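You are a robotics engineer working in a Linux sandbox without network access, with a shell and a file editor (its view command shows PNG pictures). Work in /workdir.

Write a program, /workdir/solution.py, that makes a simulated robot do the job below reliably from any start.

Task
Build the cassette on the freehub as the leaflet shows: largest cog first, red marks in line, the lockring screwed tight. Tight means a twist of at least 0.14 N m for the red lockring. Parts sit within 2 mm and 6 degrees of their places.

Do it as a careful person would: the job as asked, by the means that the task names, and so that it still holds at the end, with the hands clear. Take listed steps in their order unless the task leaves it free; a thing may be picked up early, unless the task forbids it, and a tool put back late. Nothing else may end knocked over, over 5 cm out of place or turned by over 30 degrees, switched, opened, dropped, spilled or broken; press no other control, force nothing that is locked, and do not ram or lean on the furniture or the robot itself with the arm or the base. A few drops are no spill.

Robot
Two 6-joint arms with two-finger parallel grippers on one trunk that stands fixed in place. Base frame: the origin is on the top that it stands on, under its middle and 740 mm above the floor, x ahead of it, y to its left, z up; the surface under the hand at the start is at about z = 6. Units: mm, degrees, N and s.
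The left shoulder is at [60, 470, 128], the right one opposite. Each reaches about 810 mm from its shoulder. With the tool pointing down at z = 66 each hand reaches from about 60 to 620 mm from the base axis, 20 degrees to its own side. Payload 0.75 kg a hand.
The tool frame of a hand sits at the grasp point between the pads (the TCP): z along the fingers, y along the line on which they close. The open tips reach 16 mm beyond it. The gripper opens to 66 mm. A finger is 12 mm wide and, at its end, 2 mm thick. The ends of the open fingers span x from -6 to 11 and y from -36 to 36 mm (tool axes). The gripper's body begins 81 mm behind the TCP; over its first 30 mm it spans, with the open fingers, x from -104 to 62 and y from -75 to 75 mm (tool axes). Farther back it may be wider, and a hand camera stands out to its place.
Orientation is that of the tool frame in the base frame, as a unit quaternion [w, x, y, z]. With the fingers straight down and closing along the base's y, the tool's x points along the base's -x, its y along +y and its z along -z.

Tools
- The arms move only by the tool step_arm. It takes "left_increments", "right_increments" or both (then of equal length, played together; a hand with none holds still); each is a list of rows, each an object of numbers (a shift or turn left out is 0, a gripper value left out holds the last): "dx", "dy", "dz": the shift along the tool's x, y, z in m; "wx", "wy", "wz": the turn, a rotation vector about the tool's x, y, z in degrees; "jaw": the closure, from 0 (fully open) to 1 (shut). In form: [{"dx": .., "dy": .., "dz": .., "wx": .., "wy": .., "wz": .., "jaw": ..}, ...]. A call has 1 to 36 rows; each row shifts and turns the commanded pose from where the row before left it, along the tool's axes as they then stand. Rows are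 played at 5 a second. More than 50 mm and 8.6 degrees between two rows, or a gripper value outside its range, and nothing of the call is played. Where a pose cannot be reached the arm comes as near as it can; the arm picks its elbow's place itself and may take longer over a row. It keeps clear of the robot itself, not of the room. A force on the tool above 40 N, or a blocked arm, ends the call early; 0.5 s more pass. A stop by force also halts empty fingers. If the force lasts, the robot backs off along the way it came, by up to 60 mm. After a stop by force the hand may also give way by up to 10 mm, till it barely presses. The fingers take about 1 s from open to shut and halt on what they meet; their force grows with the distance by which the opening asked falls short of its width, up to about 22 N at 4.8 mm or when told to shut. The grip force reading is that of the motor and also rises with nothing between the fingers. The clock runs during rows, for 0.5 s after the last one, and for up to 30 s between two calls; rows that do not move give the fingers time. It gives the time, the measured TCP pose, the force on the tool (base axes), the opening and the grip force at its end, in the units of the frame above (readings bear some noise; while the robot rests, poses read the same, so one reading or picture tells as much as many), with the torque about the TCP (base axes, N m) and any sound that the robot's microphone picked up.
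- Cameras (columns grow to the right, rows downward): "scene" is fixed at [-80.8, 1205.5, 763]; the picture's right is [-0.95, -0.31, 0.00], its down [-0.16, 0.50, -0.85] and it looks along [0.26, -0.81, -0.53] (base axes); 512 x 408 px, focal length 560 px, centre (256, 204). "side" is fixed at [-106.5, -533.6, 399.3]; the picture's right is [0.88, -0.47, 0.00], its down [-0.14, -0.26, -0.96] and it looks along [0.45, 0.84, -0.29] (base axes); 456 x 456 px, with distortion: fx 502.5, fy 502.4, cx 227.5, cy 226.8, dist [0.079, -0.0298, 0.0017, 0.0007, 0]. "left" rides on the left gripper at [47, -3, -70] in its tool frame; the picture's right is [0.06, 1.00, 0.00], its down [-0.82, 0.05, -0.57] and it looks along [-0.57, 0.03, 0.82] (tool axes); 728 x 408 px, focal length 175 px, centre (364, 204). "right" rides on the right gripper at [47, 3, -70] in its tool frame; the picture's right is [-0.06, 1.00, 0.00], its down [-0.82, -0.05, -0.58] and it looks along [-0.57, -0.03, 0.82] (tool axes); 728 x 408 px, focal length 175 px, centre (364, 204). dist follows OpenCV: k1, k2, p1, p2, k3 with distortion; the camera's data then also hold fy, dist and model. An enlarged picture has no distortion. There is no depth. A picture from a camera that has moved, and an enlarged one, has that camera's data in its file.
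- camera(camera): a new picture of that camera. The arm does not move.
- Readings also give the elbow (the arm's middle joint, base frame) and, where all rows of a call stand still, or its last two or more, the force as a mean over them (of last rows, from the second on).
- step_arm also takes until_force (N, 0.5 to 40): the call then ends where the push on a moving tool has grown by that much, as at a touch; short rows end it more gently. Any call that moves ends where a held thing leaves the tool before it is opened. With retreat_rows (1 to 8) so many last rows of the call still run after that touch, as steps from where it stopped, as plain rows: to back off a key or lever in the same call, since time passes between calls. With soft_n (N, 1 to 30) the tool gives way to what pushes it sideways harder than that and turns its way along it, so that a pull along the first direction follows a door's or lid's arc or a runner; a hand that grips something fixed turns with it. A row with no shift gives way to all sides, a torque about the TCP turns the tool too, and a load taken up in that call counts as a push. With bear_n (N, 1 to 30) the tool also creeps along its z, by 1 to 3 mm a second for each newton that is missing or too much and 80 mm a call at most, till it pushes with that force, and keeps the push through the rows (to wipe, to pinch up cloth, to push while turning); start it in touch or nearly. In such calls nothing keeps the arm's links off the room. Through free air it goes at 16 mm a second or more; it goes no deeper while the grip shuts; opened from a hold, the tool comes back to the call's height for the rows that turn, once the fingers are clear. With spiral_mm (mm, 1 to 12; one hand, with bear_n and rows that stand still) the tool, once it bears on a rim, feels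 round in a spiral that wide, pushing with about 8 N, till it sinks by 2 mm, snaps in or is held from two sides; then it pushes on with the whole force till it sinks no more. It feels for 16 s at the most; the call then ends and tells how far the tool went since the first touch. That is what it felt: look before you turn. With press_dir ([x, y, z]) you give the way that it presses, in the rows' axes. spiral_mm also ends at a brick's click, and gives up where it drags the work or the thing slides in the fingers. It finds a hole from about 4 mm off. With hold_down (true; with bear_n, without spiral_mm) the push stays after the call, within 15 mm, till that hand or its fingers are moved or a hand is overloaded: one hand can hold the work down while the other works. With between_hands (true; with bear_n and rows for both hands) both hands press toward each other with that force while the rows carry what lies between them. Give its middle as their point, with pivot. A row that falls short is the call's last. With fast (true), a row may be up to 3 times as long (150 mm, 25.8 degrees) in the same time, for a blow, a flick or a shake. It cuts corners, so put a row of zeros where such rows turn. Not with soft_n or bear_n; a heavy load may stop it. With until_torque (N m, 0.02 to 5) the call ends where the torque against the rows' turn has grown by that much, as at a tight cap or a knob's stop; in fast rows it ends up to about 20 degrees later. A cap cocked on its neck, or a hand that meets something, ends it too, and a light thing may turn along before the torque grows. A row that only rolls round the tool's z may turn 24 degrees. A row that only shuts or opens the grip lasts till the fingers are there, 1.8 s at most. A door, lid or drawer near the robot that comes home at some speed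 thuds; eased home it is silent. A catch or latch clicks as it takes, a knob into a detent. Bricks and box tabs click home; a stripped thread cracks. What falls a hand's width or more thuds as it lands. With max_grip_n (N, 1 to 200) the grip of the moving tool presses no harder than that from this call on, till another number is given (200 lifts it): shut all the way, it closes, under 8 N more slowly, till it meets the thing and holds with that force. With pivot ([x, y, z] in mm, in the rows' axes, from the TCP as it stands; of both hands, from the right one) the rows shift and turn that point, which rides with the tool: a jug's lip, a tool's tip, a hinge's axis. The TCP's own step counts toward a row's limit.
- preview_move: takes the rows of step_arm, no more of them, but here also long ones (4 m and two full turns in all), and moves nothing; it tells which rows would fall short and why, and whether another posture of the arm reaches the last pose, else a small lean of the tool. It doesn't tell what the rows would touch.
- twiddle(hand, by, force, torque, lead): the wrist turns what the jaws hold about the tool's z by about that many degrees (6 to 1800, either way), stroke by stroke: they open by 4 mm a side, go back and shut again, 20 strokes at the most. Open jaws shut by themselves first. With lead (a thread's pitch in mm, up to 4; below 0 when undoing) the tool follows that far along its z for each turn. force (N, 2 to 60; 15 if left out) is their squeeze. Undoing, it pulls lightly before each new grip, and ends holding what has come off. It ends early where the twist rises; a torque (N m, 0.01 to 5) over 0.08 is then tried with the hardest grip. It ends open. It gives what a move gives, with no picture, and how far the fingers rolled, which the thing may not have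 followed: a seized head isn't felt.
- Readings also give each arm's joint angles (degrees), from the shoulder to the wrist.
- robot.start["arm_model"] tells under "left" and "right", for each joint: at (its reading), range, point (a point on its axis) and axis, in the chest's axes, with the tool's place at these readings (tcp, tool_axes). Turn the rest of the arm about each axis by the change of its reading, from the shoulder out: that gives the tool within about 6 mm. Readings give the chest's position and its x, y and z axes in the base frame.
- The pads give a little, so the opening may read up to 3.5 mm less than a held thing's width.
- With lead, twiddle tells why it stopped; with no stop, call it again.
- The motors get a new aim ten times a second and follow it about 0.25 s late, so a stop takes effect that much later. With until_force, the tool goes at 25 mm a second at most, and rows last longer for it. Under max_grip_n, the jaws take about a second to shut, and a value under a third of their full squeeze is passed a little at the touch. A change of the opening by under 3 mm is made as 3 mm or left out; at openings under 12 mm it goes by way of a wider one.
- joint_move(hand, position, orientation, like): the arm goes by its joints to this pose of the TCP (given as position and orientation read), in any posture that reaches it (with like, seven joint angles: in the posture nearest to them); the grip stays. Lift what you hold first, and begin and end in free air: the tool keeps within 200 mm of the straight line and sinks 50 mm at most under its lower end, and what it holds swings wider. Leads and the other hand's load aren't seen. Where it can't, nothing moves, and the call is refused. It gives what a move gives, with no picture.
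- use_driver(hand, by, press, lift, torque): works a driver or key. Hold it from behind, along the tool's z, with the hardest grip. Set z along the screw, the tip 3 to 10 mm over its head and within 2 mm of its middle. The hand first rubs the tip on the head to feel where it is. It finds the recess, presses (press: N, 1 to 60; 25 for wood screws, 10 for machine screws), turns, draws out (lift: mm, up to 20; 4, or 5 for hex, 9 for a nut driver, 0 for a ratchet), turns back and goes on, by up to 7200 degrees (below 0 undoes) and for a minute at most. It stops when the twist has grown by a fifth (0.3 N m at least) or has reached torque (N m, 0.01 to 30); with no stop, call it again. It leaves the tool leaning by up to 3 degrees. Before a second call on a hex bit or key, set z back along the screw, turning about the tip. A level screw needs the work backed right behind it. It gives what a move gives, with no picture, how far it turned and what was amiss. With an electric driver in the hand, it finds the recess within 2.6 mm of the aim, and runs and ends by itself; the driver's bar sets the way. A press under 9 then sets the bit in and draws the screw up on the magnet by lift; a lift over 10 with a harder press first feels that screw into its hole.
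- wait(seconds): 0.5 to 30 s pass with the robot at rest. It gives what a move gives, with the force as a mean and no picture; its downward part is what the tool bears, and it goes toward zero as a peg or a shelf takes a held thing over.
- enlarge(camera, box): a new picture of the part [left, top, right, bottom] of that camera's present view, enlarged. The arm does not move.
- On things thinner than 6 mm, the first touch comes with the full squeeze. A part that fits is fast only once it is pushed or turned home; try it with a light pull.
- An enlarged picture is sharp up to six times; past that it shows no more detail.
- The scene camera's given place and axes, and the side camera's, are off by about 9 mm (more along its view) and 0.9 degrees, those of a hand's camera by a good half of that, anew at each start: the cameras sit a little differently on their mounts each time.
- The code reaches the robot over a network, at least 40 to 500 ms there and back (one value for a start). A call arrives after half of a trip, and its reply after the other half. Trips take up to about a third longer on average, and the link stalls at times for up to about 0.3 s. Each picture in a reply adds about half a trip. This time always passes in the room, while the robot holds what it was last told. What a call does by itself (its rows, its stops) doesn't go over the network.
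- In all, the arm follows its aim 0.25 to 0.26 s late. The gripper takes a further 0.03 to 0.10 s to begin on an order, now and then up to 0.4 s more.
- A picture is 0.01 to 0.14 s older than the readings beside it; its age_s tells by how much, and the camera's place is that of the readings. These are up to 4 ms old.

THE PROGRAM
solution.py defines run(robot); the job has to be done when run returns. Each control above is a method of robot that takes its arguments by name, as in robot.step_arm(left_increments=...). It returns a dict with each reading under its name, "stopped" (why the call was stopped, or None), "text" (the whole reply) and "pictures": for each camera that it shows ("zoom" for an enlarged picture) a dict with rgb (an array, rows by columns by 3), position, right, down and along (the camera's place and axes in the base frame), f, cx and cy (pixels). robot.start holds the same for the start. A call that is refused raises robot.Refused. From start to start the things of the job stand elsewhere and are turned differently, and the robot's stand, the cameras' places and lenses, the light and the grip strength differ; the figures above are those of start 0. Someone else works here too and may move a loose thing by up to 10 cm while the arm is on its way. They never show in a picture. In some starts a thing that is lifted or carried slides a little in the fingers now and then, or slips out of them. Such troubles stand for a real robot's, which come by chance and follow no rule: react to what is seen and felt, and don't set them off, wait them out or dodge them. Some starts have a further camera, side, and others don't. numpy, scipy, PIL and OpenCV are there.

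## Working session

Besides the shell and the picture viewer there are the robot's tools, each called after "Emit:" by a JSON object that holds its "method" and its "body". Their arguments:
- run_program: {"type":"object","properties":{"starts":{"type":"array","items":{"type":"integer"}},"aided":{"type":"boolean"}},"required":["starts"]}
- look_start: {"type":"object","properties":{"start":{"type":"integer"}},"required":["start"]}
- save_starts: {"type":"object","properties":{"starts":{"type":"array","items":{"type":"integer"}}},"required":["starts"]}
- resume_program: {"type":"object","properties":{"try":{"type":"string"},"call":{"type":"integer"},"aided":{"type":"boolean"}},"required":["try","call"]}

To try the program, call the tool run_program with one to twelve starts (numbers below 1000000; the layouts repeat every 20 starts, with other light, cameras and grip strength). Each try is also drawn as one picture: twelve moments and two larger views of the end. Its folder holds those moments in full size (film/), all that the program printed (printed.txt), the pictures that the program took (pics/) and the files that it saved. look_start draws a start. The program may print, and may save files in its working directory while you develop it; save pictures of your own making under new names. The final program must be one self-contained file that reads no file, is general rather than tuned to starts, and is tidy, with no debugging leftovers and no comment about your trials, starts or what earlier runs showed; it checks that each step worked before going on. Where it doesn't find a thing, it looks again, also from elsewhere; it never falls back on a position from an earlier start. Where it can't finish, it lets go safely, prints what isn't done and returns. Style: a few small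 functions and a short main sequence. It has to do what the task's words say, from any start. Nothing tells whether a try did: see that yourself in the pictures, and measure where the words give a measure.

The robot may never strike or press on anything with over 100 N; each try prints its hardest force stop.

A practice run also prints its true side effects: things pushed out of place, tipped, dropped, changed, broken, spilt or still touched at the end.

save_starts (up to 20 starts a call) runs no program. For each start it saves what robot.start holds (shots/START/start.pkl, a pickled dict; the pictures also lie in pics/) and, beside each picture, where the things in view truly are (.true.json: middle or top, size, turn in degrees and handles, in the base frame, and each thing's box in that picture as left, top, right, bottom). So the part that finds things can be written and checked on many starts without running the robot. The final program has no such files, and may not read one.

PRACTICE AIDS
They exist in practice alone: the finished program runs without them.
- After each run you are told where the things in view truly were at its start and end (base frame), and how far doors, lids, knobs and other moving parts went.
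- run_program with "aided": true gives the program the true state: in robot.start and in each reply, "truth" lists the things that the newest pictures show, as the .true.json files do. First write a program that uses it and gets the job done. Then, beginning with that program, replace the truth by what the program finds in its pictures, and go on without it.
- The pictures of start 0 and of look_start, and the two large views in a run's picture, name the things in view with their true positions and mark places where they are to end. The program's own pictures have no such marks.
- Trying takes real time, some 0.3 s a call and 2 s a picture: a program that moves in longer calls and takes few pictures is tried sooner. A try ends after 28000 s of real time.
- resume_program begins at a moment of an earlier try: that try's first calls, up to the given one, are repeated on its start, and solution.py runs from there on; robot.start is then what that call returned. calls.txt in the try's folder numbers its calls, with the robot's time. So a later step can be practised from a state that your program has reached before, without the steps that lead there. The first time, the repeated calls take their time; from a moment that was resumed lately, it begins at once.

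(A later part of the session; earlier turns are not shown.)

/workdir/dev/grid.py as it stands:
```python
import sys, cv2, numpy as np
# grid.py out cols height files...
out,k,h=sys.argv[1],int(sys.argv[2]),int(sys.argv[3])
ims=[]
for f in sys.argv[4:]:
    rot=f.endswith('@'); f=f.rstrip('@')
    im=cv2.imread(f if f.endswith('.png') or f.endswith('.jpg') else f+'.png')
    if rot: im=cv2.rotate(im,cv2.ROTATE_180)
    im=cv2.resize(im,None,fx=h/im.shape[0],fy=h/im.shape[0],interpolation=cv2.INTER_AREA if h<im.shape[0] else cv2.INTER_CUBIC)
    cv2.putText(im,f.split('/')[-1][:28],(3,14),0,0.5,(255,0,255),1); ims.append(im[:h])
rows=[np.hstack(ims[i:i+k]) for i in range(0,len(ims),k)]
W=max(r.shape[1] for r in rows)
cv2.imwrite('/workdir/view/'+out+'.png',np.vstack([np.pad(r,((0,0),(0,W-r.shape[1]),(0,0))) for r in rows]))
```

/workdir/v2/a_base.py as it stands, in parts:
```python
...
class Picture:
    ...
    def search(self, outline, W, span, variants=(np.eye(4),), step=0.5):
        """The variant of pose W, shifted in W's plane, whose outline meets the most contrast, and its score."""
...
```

Emit:
{"method": "run_program", "body": {"starts": [0,1,2,3]}}

```text
start 0: the program ran to its end; ended at 1596 s after 1327 calls; force stops 2, the hardest at 40 N; side effects: none; picture: runs/023_start0/film.png
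truly, at the start (base frame, mm): gold base shim middle [295.0, 30.0, 21.0], turned -90.0 degrees; nineteen-tooth cog middle [245.0, 355.0, 21.0], turned -98.0 degrees; black cog spacer middle [225.0, 100.0, 21.0], turned -90.0 degrees; eighteen-tooth cog middle [455.0, 145.0, 21.0], turned -91.0 degrees; black cog spacer middle [225.0, 30.0, 21.0], turned -90.0 degrees; seventeen-tooth cog middle [350.0, 465.0, 21.0], turned -84.0 degrees; black cog spacer middle [225.0, -40.0, 21.0], turned -90.0 degrees; sixteen-tooth cog middle [455.0, 355.0, 21.0], turned -94.0 degrees; black cog spacer middle [295.0, 100.0, 21.0], turned -90.0 degrees; fifteen-tooth cog middle [455.0, 45.0, 21.0], turned -87.0 degrees; black cog spacer middle [295.0, -40.0, 21.0], turned -90.0 degrees; fourteen-tooth cog middle [455.0, 465.0, 21.0], turned -97.0 degrees; black cog spacer middle [365.0, 100.0, 21.0], turned -90.0 degrees; thirteen-tooth cog middle [245.0, 465.0, 21.0], turned -90.0 degrees; black cog spacer middle [365.0, 30.0, 21.0], turned -90.0 degrees; twelve-tooth cog middle [350.0, 355.0, 21.0], turned -83.0 degrees
truly, at the end (base frame, mm): gold base shim middle [310.0, 215.0, 35.0], turned -113.0 degrees; nineteen-tooth cog middle [310.0, 215.0, 37.0], turned -90.0 degrees; black cog spacer middle [310.0, 215.0, 51.0], turned -95.0 degrees; eighteen-tooth cog middle [310.0, 215.0, 41.0], turned -90.0 degrees; black cog spacer middle [225.0, 30.0, 21.0], turned -90.0 degrees; seventeen-tooth cog middle [310.0, 215.0, 45.0], turned -91.0 degrees; black cog spacer middle [225.0, -40.0, 21.0], turned -90.0 degrees; sixteen-tooth cog middle [310.0, 215.0, 49.0], turned -90.0 degrees; black cog spacer middle [310.0, 215.0, 47.0], turned -97.0 degrees; fifteen-tooth cog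 middle [325.0, 232.0, 62.0], turned -51.0 degrees; black cog spacer middle [295.0, -40.0, 21.0], turned -90.0 degrees; fourteen-tooth cog middle [455.0, 465.0, 21.0], turned -97.0 degrees; black cog spacer middle [309.0, 215.0, 43.0], turned -94.0 degrees; thirteen-tooth cog middle [245.0, 465.0, 21.0], turned -90.0 degrees; black cog spacer middle [310.0, 215.0, 39.0], turned -94.0 degrees; twelve-tooth cog middle [350.0, 355.0, 21.0], turned -83.0 degrees

start 1: the program ran to its end; ended at 1018 s after 799 calls; force stops 0; side effects: none; picture: runs/023_start1/film.png
truly, at the start (base frame, mm): gold base shim middle [295.0, -20.0, 21.0], turned -90.0 degrees; nineteen-tooth cog middle [245.0, 305.0, 21.0], turned -98.0 degrees; black cog spacer middle [225.0, 50.0, 21.0], turned -90.0 degrees; eighteen-tooth cog middle [455.0, 95.0, 21.0], turned -91.0 degrees; black cog spacer middle [225.0, -20.0, 21.0], turned -90.0 degrees; seventeen-tooth cog middle [350.0, 415.0, 21.0], turned -84.0 degrees; black cog spacer middle [225.0, -90.0, 21.0], turned -90.0 degrees; sixteen-tooth cog middle [455.0, 305.0, 21.0], turned -94.0 degrees; black cog spacer middle [295.0, 50.0, 21.0], turned -90.0 degrees; fifteen-tooth cog middle [455.0, -5.0, 21.0], turned -87.0 degrees; black cog spacer middle [295.0, -90.0, 21.0], turned -90.0 degrees; fourteen-tooth cog middle [455.0, 415.0, 21.0], turned -97.0 degrees; black cog spacer middle [365.0, 50.0, 21.0], turned -90.0 degrees; thirteen-tooth cog middle [245.0, 415.0, 21.0], turned -90.0 degrees; black cog spacer middle [365.0, -20.0, 21.0], turned -90.0 degrees; twelve-tooth cog middle [350.0, 305.0, 21.0], turned -83.0 degrees
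truly, at the end (base frame, mm): gold base shim middle [310.0, 165.0, 35.0], turned -116.0 degrees; nineteen-tooth cog middle [310.0, 165.0, 37.0], turned -89.0 degrees; black cog spacer middle [225.0, 50.0, 21.0], turned -90.0 degrees; eighteen-tooth cog middle [455.0, 95.0, 21.0], turned -91.0 degrees; black cog spacer middle [225.0, -20.0, 21.0], turned -90.0 degrees; seventeen-tooth cog middle [350.0, 415.0, 21.0], turned -84.0 degrees; black cog spacer middle [225.0, -90.0, 21.0], turned -90.0 degrees; sixteen-tooth cog middle [455.0, 305.0, 21.0], turned -94.0 degrees; black cog spacer middle [295.0, 50.0, 21.0], turned -90.0 degrees; fifteen-tooth cog middle [455.0, -5.0, 21.0], turned -87.0 degrees; black cog spacer middle [295.0, -90.0, 21.0], turned -90.0 degrees; fourteen-tooth cog middle [455.0, 415.0, 21.0], turned -97.0 degrees; black cog spacer middle [73.0, 269.0, 1.0], turned -29.0 degrees; thirteen-tooth cog middle [245.0, 415.0, 21.0], turned -90.0 degrees; black cog spacer middle [365.0, -20.0, 21.0], turned -90.0 degrees; twelve-tooth cog middle [350.0, 305.0, 21.0], turned -83.0 degrees

start 2: the program ran to its end; ended at 801 s after 534 calls; force stops 0; side effects: none; picture: runs/023_start2/film.png
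truly, at the start (base frame, mm): gold base shim middle [295.0, 30.0, 21.0], turned -90.0 degrees; nineteen-tooth cog middle [245.0, 355.0, 21.0], turned -98.0 degrees; black cog spacer middle [225.0, 100.0, 21.0], turned -90.0 degrees; eighteen-tooth cog middle [455.0, 145.0, 21.0], turned -91.0 degrees; black cog spacer middle [225.0, 30.0, 21.0], turned -90.0 degrees; seventeen-tooth cog middle [350.0, 465.0, 21.0], turned -84.0 degrees; black cog spacer middle [225.0, -40.0, 21.0], turned -90.0 degrees; sixteen-tooth cog middle [455.0, 355.0, 21.0], turned -94.0 degrees; black cog spacer middle [295.0, 100.0, 21.0], turned -90.0 degrees; fifteen-tooth cog middle [455.0, 45.0, 21.0], turned -87.0 degrees; black cog spacer middle [295.0, -40.0, 21.0], turned -90.0 degrees; fourteen-tooth cog middle [455.0, 465.0, 21.0], turned -97.0 degrees; black cog spacer middle [365.0, 100.0, 21.0], turned -90.0 degrees; thirteen-tooth cog middle [245.0, 465.0, 21.0], turned -90.0 degrees; black cog spacer middle [365.0, 30.0, 21.0], turned -90.0 degrees; twelve-tooth cog middle [350.0, 355.0, 21.0], turned -83.0 degrees
truly, at the end (base frame, mm): gold base shim middle [310.0, 215.0, 35.0], turned -95.0 degrees; nineteen-tooth cog middle [310.0, 215.0, 37.0], turned -90.0 degrees; black cog spacer middle [225.0, 100.0, 21.0], turned -90.0 degrees; eighteen-tooth cog middle [455.0, 145.0, 21.0], turned -91.0 degrees; black cog spacer middle [225.0, 30.0, 21.0], turned -90.0 degrees; seventeen-tooth cog middle [350.0, 465.0, 21.0], turned -84.0 degrees; black cog spacer middle [225.0, -40.0, 21.0], turned -90.0 degrees; sixteen-tooth cog middle [455.0, 355.0, 21.0], turned -94.0 degrees; black cog spacer middle [295.0, 100.0, 21.0], turned -90.0 degrees; fifteen-tooth cog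 middle [455.0, 45.0, 21.0], turned -87.0 degrees; black cog spacer middle [295.0, -40.0, 21.0], turned -90.0 degrees; fourteen-tooth cog middle [455.0, 465.0, 21.0], turned -97.0 degrees; black cog spacer middle [384.0, 285.0, 1.0], turned 56.0 degrees; thirteen-tooth cog middle [245.0, 465.0, 21.0], turned -90.0 degrees; black cog spacer middle [365.0, 30.0, 21.0], turned -90.0 degrees; twelve-tooth cog middle [350.0, 355.0, 21.0], turned -83.0 degrees

start 3: the program ran to its end; ended at 1636 s after 1005 calls; force stops 0; side effects: none; picture: runs/023_start3/film.png
truly, at the start (base frame, mm): gold base shim middle [295.0, -20.0, 21.0], turned -90.0 degrees; nineteen-tooth cog middle [245.0, 305.0, 21.0], turned -98.0 degrees; black cog spacer middle [225.0, 50.0, 21.0], turned -90.0 degrees; eighteen-tooth cog middle [455.0, 95.0, 21.0], turned -91.0 degrees; black cog spacer middle [225.0, -20.0, 21.0], turned -90.0 degrees; seventeen-tooth cog middle [350.0, 415.0, 21.0], turned -84.0 degrees; black cog spacer middle [225.0, -90.0, 21.0], turned -90.0 degrees; sixteen-tooth cog middle [455.0, 305.0, 21.0], turned -94.0 degrees; black cog spacer middle [295.0, 50.0, 21.0], turned -90.0 degrees; fifteen-tooth cog middle [455.0, -5.0, 21.0], turned -87.0 degrees; black cog spacer middle [295.0, -90.0, 21.0], turned -90.0 degrees; fourteen-tooth cog middle [455.0, 415.0, 21.0], turned -97.0 degrees; black cog spacer middle [365.0, 50.0, 21.0], turned -90.0 degrees; thirteen-tooth cog middle [245.0, 415.0, 21.0], turned -90.0 degrees; black cog spacer middle [365.0, -20.0, 21.0], turned -90.0 degrees; twelve-tooth cog middle [350.0, 305.0, 21.0], turned -83.0 degrees
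truly, at the end (base frame, mm): gold base shim middle [310.0, 165.0, 35.0], turned -96.0 degrees; nineteen-tooth cog middle [310.0, 165.0, 37.0], turned -90.0 degrees; black cog spacer middle [310.0, 165.0, 50.0], turned -100.0 degrees; eighteen-tooth cog middle [310.0, 165.0, 41.0], turned -90.0 degrees; black cog spacer middle [225.0, -20.0, 21.0], turned -90.0 degrees; seventeen-tooth cog middle [310.0, 165.0, 48.0], turned -90.0 degrees; black cog spacer middle [225.0, -90.0, 21.0], turned -90.0 degrees; sixteen-tooth cog middle [310.0, 153.0, 67.0], turned -89.0 degrees; black cog spacer middle [310.0, 165.0, 43.0], turned -102.0 degrees; fifteen-tooth cog middle [455.0, -5.0, 21.0], turned -87.0 degrees; black cog spacer middle [295.0, -90.0, 21.0], turned -90.0 degrees; fourteen-tooth cog middle [455.0, 415.0, 21.0], turned -97.0 degrees; black cog spacer middle [310.0, 166.0, 39.0], turned -94.0 degrees; thirteen-tooth cog middle [245.0, 415.0, 21.0], turned -90.0 degrees; black cog spacer middle [365.0, -20.0, 21.0], turned -90.0 degrees; twelve-tooth cog middle [350.0, 305.0, 21.0], turned -83.0 degrees
```

```bash
cd /workdir; cat > v2/sm.py <<'E'
import sys,re,glob
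def nums(l): return [float(x) for x in re.findall(r'-?\d+\.\d*',l[l.index('['):l.index(']')])]
for d in sorted(glob.glob(f'/workdir/runs/{sys.argv[1]}_start*'),key=lambda d:int(d.split('start')[1])):
    print('==',d[14:]); out=[]; t=''
    for l in open(d+'/log.txt'):
        n=re.search(r'#(\d+)',l); n='#'+n.group(1) if n else ''
        m=re.match(r'(\d+-tooth cog|spacer|gold shim|lockring) (\d+) ([\d.]+) (\d+)',l); s=l.strip()
        if m:
            if m.group(2)=='0': out.append(['\n'+m.group(1)[:2],'c'+m.group(4)])
            else: out[-1].append('|')
        elif not out:
            if s.startswith(('STOP','FAIL')): print(s[:100])
        elif s.startswith('lifted'): v=nums(l); out[-1].append(f'z{v[2]:.1f}'+(f'/t{(v[3]**2+v[4]**2)**.5:.0f}' if abs(v[3])+abs(v[4])>3 else ''))
        elif s.startswith('no grip'): out[-1].append('NOGRIP')
        elif s.startswith('STOP'): out[-1].append('DROP' if 'left the tool' in s else 'STOP:'+s[30:80])
        elif s.startswith('RELEASE'): v=nums(l); out[-1].append(f'm{(v[0]**2+v[1]**2)**.5:.2f}k{s.split()[-1]}')
        elif s.startswith('SEAT'): out[-1].append('s'+l[l.index(']')+1:].split()[0]+n)
        elif s.startswith('HUNG'): v=nums(l); out[-1].append(f'H({v[0]:.0f},{v[1]:.0f},{v[2]:.0f},t{(v[3]**2+v[4]**2)**.5:.0f})'+l[l.index(']')+1:].split()[0])
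        elif s.startswith('press 7'): out[-1].append('PRESS')
        elif s.startswith('scan'): out[-1].append('scan'+l[l.index(']')+1:].split()[0]+n)
        elif s.startswith(('found','near')) and float(l[l.index(']')+1:].split()[0])<.65: out[-1].append(s[:4]+l[l.index(']')+1:].split()[0]+n)
        elif s.startswith(('FAILED','DONE','!')): out.append(['\n'+s])
    quiet=len(sys.argv)>2
    for o in out:
        line=' '.join(o)
        if quiet and len(o)==5 and o[4][0]=='s': print(o[0][1:]+'✓',end=' ')
        else: print(line if not quiet else line+'\n',end='')
    print()
E
python v2/sm.py 023
```

```text
== 023_start0

go c14 z7.7 m0.30k1 s0.71#7
19 c51 z-0.1/t9 m0.29k1 s0.99#13
sp c109 z8.1 m0.27k4 s0.35#19
18 c198 NOGRIP | z-0.8/t12 m0.07k3 s0.83#27
sp c317 z9.5 m0.13k4 s0.56#33
17 c401 z-0.5/t12 m0.16k2 s0.74#39
sp c486 z8.6 m0.15k3 s0.33#45
16 c562 z2.2/t5 m1.12k9 s0.78#51
sp c790 z12.5/t4 m1.25k9 s0.07#57 H(2,0,-7,t12)0.94 PRESS s0.35#59
15 c1032 STOP:ft hand): the force on the tool passed its limit a z5.6/t13 NOGRIP | z10.2/t14 NOGRIP STOP:ft hand): the force on the tool passed its limit a | z11.6/t22 DROP s0.1#71 H(17,5,-16,t12)0.12 | scan0.23#73 scan0.19#74 scan0.14#75 scan0.4#76 scan0.14#77 scan0.14#78 scan0.28#79 scan0.16#80 scan0.12#81
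FAILED 15-tooth cog
== 023_start1

go c15 z6.7 DROP s0.7#7
19 c84 NOGRIP | z-1.5/t12 m0.96k9 s0.06#15 H(-0,3,1,t8)0.85 PRESS s0.05#17 H(-1,4,1,t16)0.86 | DROP z-2.7/t15 NOGRIP s0.07#21 H(17,-5,-27,t13)0.12 | foun0.09#23 scan0.97#24 z3.4 m0.57k9 s0.99#30
sp c450 z13.0/t3 m1.27k9 s0.01#36 H(12,1,-14,t7)0.93 | near0.64 near0.35#38 s0.0#39 H(13,1,-17,t8)0.84 | near0.6 near0.44#41 s0.04#42 H(9,-0,-11,t9)0.8 | near0.56#44 near0.42#45 s0.0#46 H(12,1,-14,t6)0.95 | near0.32#48 s0.04#49 H(13,1,-16,t7)0.89 | near0.46#51 s0.0#52 H(10,1,-12,t4)0.89 | near0.6 z9.5/t5 NOGRIP s0.03#56 H(18,1,-27,t6)0.75 | near0.42#58 s0.01#59 H(17,1,-27,t6)0.76 | near0.35#61 s0.0#62 H(18,1,-28,t6)0.76 | near0.41#64 s0.01#65 H(17,1,-27,t6)0.76
FAILED spacer
== 023_start2

go c15 z9.5 m0.28k7 s0.71#7
19 c126 z-1.2/t11 m0.26k2 s0.98#13
sp c188 z8.9 m1.50k9 s0.07#19 H(12,1,-16,t5)0.78 | near0.6 near0.35#21 s0.04#22 H(9,1,-12,t6)0.64 | z10.2/t5 NOGRIP s0.01#26 H(18,2,-30,t6)0.83 | near0.46#28 s0.03#29 H(18,2,-29,t6)0.73 | near0.37#31 s0.03#32 H(17,2,-29,t6)0.73 | near0.36#34 s0.03#35 H(17,2,-29,t6)0.74 | near0.19#37 s0.0#38 H(17,2,-29,t6)0.75 | near0.33#40 s0.03#41 H(18,2,-30,t6)0.71 | near0.37#43 s0.03#44 H(17,2,-28,t6)0.75 | near0.15#46 s0.04#47 H(17,2,-28,t6)0.76
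FAILED spacer
== 023_start3

go c15 z8.5 m0.26k1 s0.54#7
19 c43 z-1.7/t11 m0.25k5 s0.99#13
sp c165 z6.5 m0.76k9 s0.32#19
18 c369 z-1.2/t8 m0.19k8 s0.07#25 H(-0,0,-5,t9)0.93 PRESS s0.86#27
sp c584 z8.3 m0.22k3 s0.35#33
17 c641 z-1.8/t12 m0.22k2 s0.08#39 H(-1,-0,1,t8)0.86 PRESS s0.08#41 H(-1,-1,1,t9)0.86 PRESS s0.11#43 H(-1,-0,-1,t13)0.88 PRESS s0.84#45
sp c765 z7.7 m0.11k1 s0.36#51
16 c798 z-3.7/t21 s0.1#56 H(-1,1,-8,t12)0.18 | scan0.22#58 scan0.21#59 scan0.21#60 scan0.14#61 scan0.11#62 scan0.1#63 scan0.18#64 scan0.17#65 scan0.16#66
FAILED 16-tooth cog
```

```bash
cd /workdir; awk '/^spacer 0/{n++} n==1' runs/023_start2/log.txt | sed -E 's/ +/ /g; s/\[ /[/g' | head -30 | cut -c1-130; python dev/grid.py out 3 400 runs/023_start2/01[4-9]*.jpg
```

```text
spacer 0 358.6 188 
 found [362.82 101.04 21.14 0.32 0.14 -0. ] 1.26 #14
 near [362.74 100.65 22.21 0.01 0.06 -0.01] 1.25 grip [0. 0. 0.] 
 near [362.91 100.79 22.5 0.03 -0.05 0. ] 1.27 grip [-0.31 -0.08 0. ] #15
 down False 8.0 [0. -0.42 0.6 ] [6.3, -6.8, -3.7] 
 lifted [-0.36 0.18 8.92 -0.45 0. -0.29] 1.61 39.8 #16
 held [-0.31 0.19 8.81 -0.43 -0.27 -0.51] 1.53 #17
 hub [306.14 214.52 72.97 -0.09 -0.44 -0.21] 0.76 miss [-0.97 0.38 11.41 0.06 0.12 -0.13] 209 
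 held [-0.33 0.17 8.82 -0.33 -0.46 -0.51] 1.44 
 hub [306.37 214.92 72.89 -0.05 -0.43 -0.07] 0.7 miss [-1.07 -0.2 0.48 0.05 -0.19 -0.11] 229 #18
 held [-0.29 0.13 8.74 -0.19 -0.55 -0.51] 1.32 
 hub [306.32 214.71 72.83 -0.07 -0.47 -0.03] 0.74 miss [-0.37 0.37 -0.5 0.08 -0.04 -0. ] 245 
 held [0.1 1.97 8.34 -7. -0.24 -0.56] 0.75 
 hub [306.33 214.76 73.11 -0.06 -0.47 -0.04] 0.72 miss [0.18 1.77 0.32 -6.91 0.24 0.08] 263 
 held [-2.2 0.66 6.43 -2.03 1.91 -0.82] 0.72 
 hub [305.51 215.24 72.23 -0.02 0. -0.05] 0.83 miss [-1.76 -1.59 -1.1 4.65 1.76 0.08] 279 
 held [-2.18 2.37 6.41 -10.74 1.7 -0.65] 0.47 
 hub [305.97 215.12 72.49 0.05 -0.32 -0.03] 0.77 miss [-0.68 1.99 0.27 -8.85 0.07 0.08] 284 
 held [-0.87 1.55 5.34 -5.93 3.56 -1.04] 0.68 
 hub [305. 215.72 71.75 0.1 0.21 -0.16] 0.86 miss [1.37 -1.66 0.19 4.63 1.54 0. ] 304 
 held [-0.44 0.2 3.27 -0.18 -0.77 -1.18] 1.39 
 hub [305.36 215.48 71.72 0.12 0.06 -0.09] 0.79 miss [-1.44 -1.36 -1.65 5.64 -3.75 0.25] 324 
 held [-0.45 0.17 3.03 0.22 -1.05 -1.18] 1.37 
 hub [306.35 214.46 72.74 -0.14 -0.44 -0.14] 0.74 miss [-2.44 0.92 -1.32 0.66 0.44 0.15] 344 
 held [-0.46 0.19 3.1 -0.12 -1.34 -1.18] 1.52 
 hub [306.31 214.51 73.01 -0.09 -0.49 -0.08] 0.75 miss [-1.37 -0.61 0.21 -0.55 -0.03 0.12] 364 
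 RELEASE spacer [-1.37 -0.61 0.21 -0.55 -0.03 0.12] up 1.3 tool [0.17 0.97 1.28] 9 
 hub [306.09 214.65 72.85 -0. -0. -0.44] 0.84 
 SEAT spacer [0.01 -0.02 0.04 -0.01 0. 0. ] 0.07 #19
 HUNG [12.3 0.81 -16.12 -2.82 -4.16 -0.02] 0.78 #20
```

View /workdir/view/out.png

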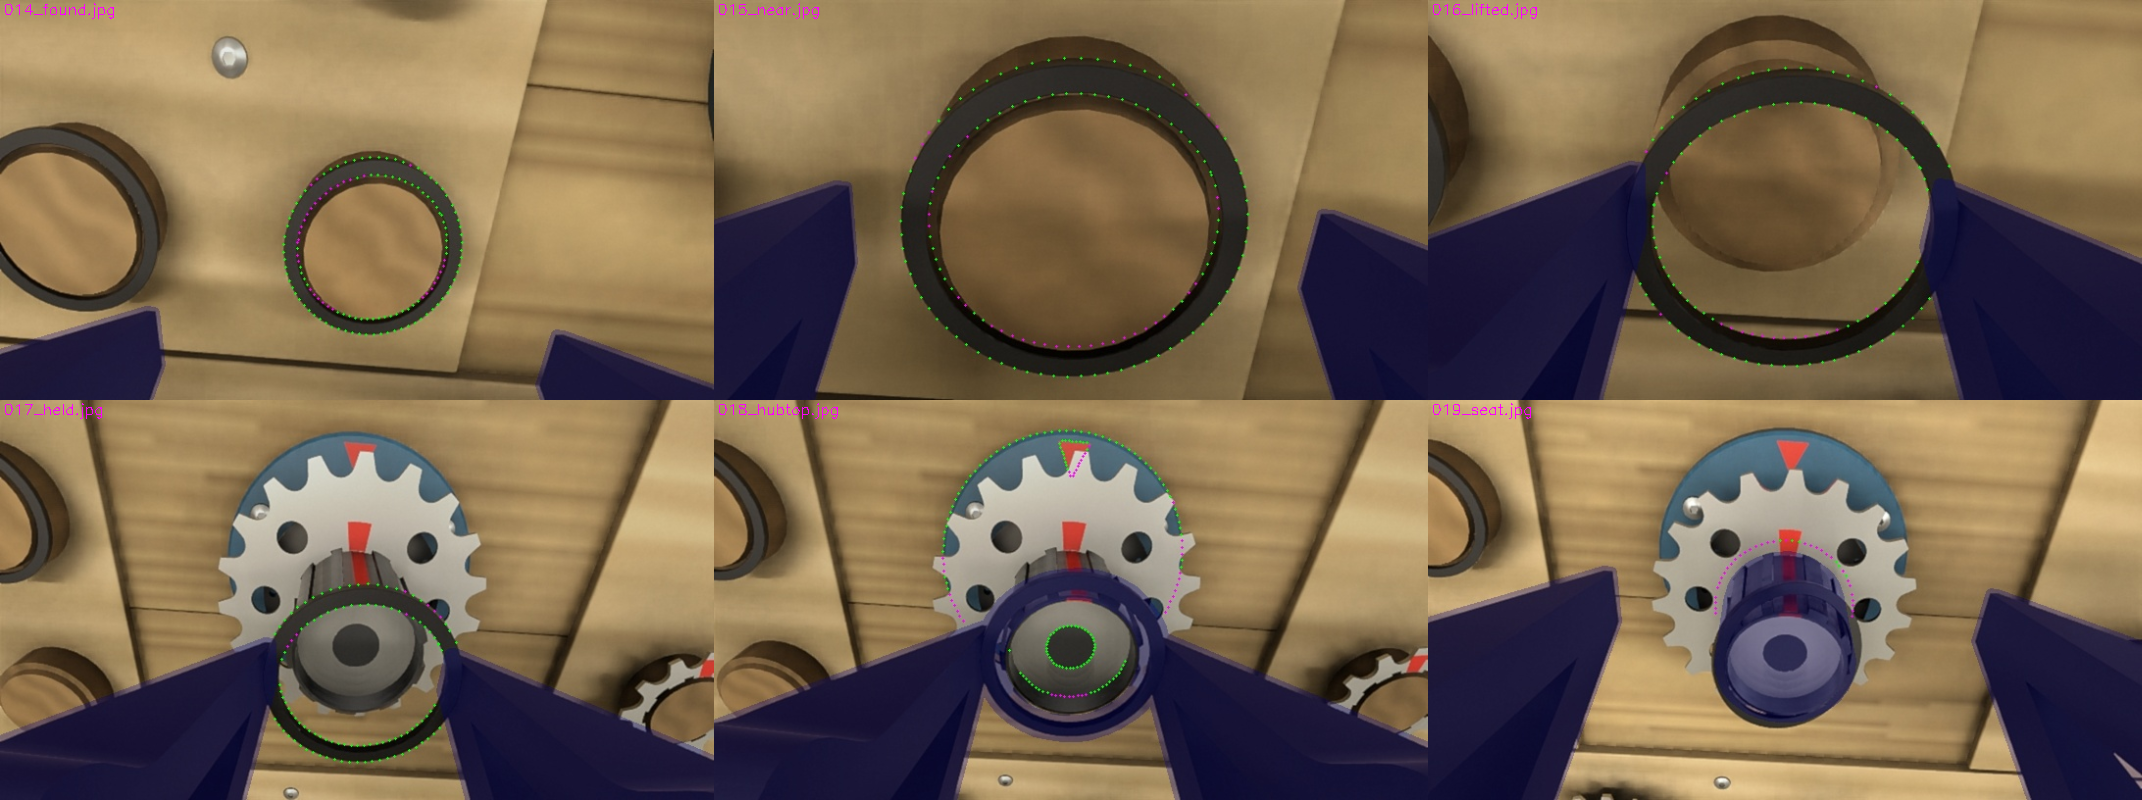

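```bash
cd /workdir; f(){ sed -E 's/ +/ /g; s/\[ /[/g' | cut -c1-135; }; awk '/^16-tooth cog 0/{n++} /^spacer/{if(n)exit} n==1' runs/023_start0/log.txt | f | grep -E "hub|lifted|down|pried"; awk '/^19-tooth cog 0/{n++} /RELEASE/{if(n)exit} n==1' runs/023_start1/log.txt | f| grep -vE "held"; awk '/^15-tooth cog 0/{n++} n==1' runs/023_start0/log.txt | f | head -12
```

```text
 pried [0.03 -2.16 1.86 7.76 0.76 2.4 ] 48.1 
 down False 3.6 [-0.77 0.2 -1.18] [1.1, 0.6, 7.1] 
 lifted [0.64 -25.06 2.23 3.07 -3.87 -0.21] 0.83 16.1 #48
 hub [310.34 218.28 73.25 -0.17 -0.02 2.58] 0.91 miss [-1.52 3.22 9.51 0.39 0.42 -0.12] 614 
 hub [310.37 218.26 73.55 -0.17 -0.08 2.5 ] 0.91 miss [-1.63 1.24 -0.01 0.66 0.34 -0.31] 634 #50
 hub [310.21 218.26 73.27 -0.16 -0.05 2.49] 0.89 miss [-1.92 0.91 0.68 0.2 0.51 -0.1 ] 654 
 hub [309.98 218.51 73.32 -0.19 -0.1 2.54] 0.89 miss [-1.06 1. 0.25 0.5 0.23 -0.03] 674 
 hub [310.17 218.42 73.61 -0.2 -0.04 2.55] 0.89 miss [-0.38 0.39 0.08 0.03 -0.21 0. ] 694 
 hub [310.37 218.19 73.53 -0.22 -0.08 2.49] 0.89 miss [-1.11 -0.85 -0.11 0.13 0.64 -0.04] 714 
 hub [310.18 218.25 73.37 -0.22 -0.11 2.49] 0.88 miss [0.32 -0.31 0.11 0.3 -0.1 -0.03] 725 
 hub [310.08 218.34 73.35 -0.16 -0.03 2.49] 0.89 miss [-0.42 0.12 0.36 0.44 0.04 -0.06] 726 
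 hub [310.12 218.22 73.7 -0.24 -0.12 2.46] 0.88 miss [0.23 -0.93 0.49 -0.18 -0.05 -0.12] 746 
 hub [310.21 218.15 73.4 -0.22 -0.1 2.5 ] 0.88 miss [0.2 -1.1 1.21 -0.15 -0.02 -0.23] 766 
 hub [309.8 221.45 72.76 -0. 0. 2.74] 0.87 
19-tooth cog 0 150.4 84 
 found [241.55 306.74 22.04 -0.59 -0.83 -6.63] 1.0 #8
 under [-0.39 0.86 -0.88 0.39 0.31 0.66] 
 pried [0.11 -2.75 2.14 8.73 1.13 0.99] 48.8 
 near [242.63 304.77 22.03 -0.61 -1.18 -5.28] 1.0 grip [-0. 0. -5.1] 
 near [245.05 303.42 23.26 -0.98 -1.79 -5.18] 0.95 grip [-8.04 0.77 -5.46] #9
 down False 3.6 [-1.4 1.59 -2.95] [0.3, 2.3, 4.5] 
 no grip 0.0 
19-tooth cog 1 208.1 119 
 found [239.43 311.24 21.63 -14.6 -16.09 -37.97] 1.0 #10
 near [241.06 311.37 21.56 -14.31 -16.47 -37.8 ] 0.95 grip [-9.04 -1.76 22.01] 
 near [240.91 311.96 21.43 -14.21 -16.49 -37.65] 0.94 grip [-9. -2.21 22.21] #11
 down True 3.6 [-0.48 0.67 -0.13] [-0.7, 1.8, 2.5] 
 lifted [-0.05 27.61 -1.48 -9.14 -8.01 -60.22] 0.85 21.8 #12
 hub [307.33 168.89 75.83 -1.13 -0.4 0.77] 0.87 miss [0.83 3.29 8.14 0.98 0.12 0.1 ] 135 
 hub [307.36 168.95 75.77 -1.1 -0.45 0.77] 0.87 miss [0.06 1. -0.19 0.07 -0.15 0.25] 144 #14
 hub [307.35 169. 75.76 -1.2 -0.46 0.77] 0.88 miss [0.07 1.34 0.18 0.05 -0.12 -0.26] 162 
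 hub [307.18 168.96 75.64 -1.17 -0.46 0.77] 0.86 miss [-0.05 1.09 -0.35 -0.11 -0.14 -0.17] 173 
 hub [307.23 168.97 75.84 -1.25 -0.46 0.77] 0.87 miss [0.02 0.74 -0.09 0.02 -0.44 0.29] 190 
 hub [307.23 168.73 75.72 -1.17 -0.42 0.77] 0.87 miss [0.43 1.33 -0.91 -0.59 -0.44 -0.15] 210 
 hub [307.3 168.8 75.65 -1.11 -0.39 0.77] 0.88 miss [0.65 0.61 -0.56 -0.1 -0.63 -0.03] 230 
 hub [307.38 168.75 75.76 -1.14 -0.42 0.77] 0.88 miss [-0.12 0.92 -0.6 0.04 -0.34 -0.06] 243 
 hub [307.34 168.85 75.68 -1.22 -0.39 0.77] 0.88 miss [0.04 0.62 0.16 0.14 -0.54 0.09] 251 
 hub [307.23 168.77 75.76 -1.22 -0.43 0.77] 0.86 miss [0.08 0.96 -0.38 -0.4 0.02 0.12] 267 
15-tooth cog 0 1306.9 1032 
 found [455.41 50.52 22.52 -0.34 -0. 5.19] 1.0 #60
 near [455.91 50.81 21.89 -0.34 -0.24 5.58] 0.99 grip [0.41 -8.99 5.18] 
 near [456.13 50.93 21.59 -0.31 -0.23 5.61] 0.87 grip [0.44 -9.22 5.57] #61
 down False 8.0 [-2.36 2.87 -2.02] [20.0, -22.9, -0.9] 
 STOP left stopped in row 8 (left hand): the force on the tool passed its limit at 40 N (the readings are from after the stop); the com
 lifted [2.49 -3.98 5.6 -2.69 12.73 -0.54] 0.15 35.9 #62
 no grip 35.9 
15-tooth cog 1 1347.0 1061 
 found [455.51 61.81 21.49 -25.49 -2.07 -4.07] 1.0 #63
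 near [456.67 62.84 22.55 -25.41 -2.41 -3.93] 0.79 grip [-2.92 -3.26 -83.75] 
 near [456.67 62.95 22.55 -25.47 -2.77 -3.77] 0.71 grip [-2.65 -3.46 -83.55] #64
```

```bash
cd /workdir; python dev/grid.py out 3 400 runs/023_start0/071_seat.jpg runs/023_start3/056_seat.jpg runs/023_start1/036_seat.jpg runs/023_start0/057_seat.jpg runs/023_start3/051_seat.jpg runs/023_start0/070_lifted.jpg; grep -B3 -A3 STOP runs/023_start1/log.txt | head -8 | cut -c1-160; awk '/^16-tooth cog 0/{n++} n==1' runs/023_start3/log.txt | sed -E 's/ +/ /g; s/\[ /[/g' | head -16 | cut -c1-130
```

```text
   hub [307.67 170.1   74.35  -0.34  -0.38   0.92] 0.94 miss [-0.03 -0.45 -0.26 -0.33 -0.46  0.22] 57 #6
   held [-1.84  0.19  1.09  0.2  -2.53  0.73] 1.4 
   hub [307.45 170.02  74.24  -0.38  -0.38   0.97] 0.95 miss [ 0.49  0.31 -0.03  0.01 -0.54  0.37] 61 
   STOP left stopped in row 2 (left hand): the held thing left the tool; the commanded pose is now the measured one [313.5, 169.9, 93.5] 
   held [-6.87 -3.71  0.05 -9.45 -7.41  0.45] 0.16 
  hub [307.23 171.43  73.67  -0.     0.     0.77] 0.96 
  SEAT gold shim [ 0.07 -0.21 -1.12 -0.07 -0.12 -0.  ] 0.7 #7
--
16-tooth cog 0 1394.1 798 
 found [455.89 302.46 21.21 0.31 -1.67 -3.99] 0.99 #52
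 under [-1.16 -0.42 -0.29 0.16 0.17 0.46] 
 pried [0.65 -3.2 1.6 8.82 1.9 1.79] 46.8 
 near [455.66 299.64 21.64 10.35 0.6 -1.84] 0.97 grip [0. -0. -0.97] 
 near [455.14 299.35 21.57 10.25 0.63 -1.81] 0.88 grip [0.26 1.43 -1.78] #53
 down False 3.6 [0.77 0.79 -0.07] [1.3, -0.7, -0.2] 
 lifted [0.88 -23.68 -3.72 20.88 -0.55 -0.52] 0.78 15.3 #54
 held [0.68 -23.57 -3.71 21.31 -0.41 -0.74] 0.93 #55
 hub [310.7 159.89 72. -0.16 -0.3 0.09] 0.27 miss [-6.08 -1.1 9.98 0.42 0.35 -0.04] 845 
 held [5.83 -25.92 -4.25 6.17 -12.07 97.59] 0.18 
 hub [304.69 158.23 72.22 0. -0. 0.01] 0.62 
 SEAT 16-tooth cog [0. 0.12 -0.18 0.04 -0.01 8.96] 0.1 #56
 HUNG [-0.68 1.09 -7.79 -9.73 7.62 8.14] 0.18 #57
16-tooth cog 1 1505.6 854 
 scan [305.45 160.5 23.36 22.67 -0.47 4.04] 0.22 #58[ WARN:0@0.024] global loadsave.cpp:275 findDecoder imread_('runs/023_start0/070_lifted.jpg'): can't open/read file: check file path/integrity
Traceback (most recent call last):
  File "/workdir/dev/grid.py", line 9, in <module>
    im=cv2.resize(im,None,fx=h/im.shape[0],fy=h/im.shape[0],interpolation=cv2.INTER_AREA if h<im.shape[0] else cv2.INTER_CUBIC)
                               ^^^^^^^^
AttributeError: 'NoneType' object has no attribute 'shape'
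```

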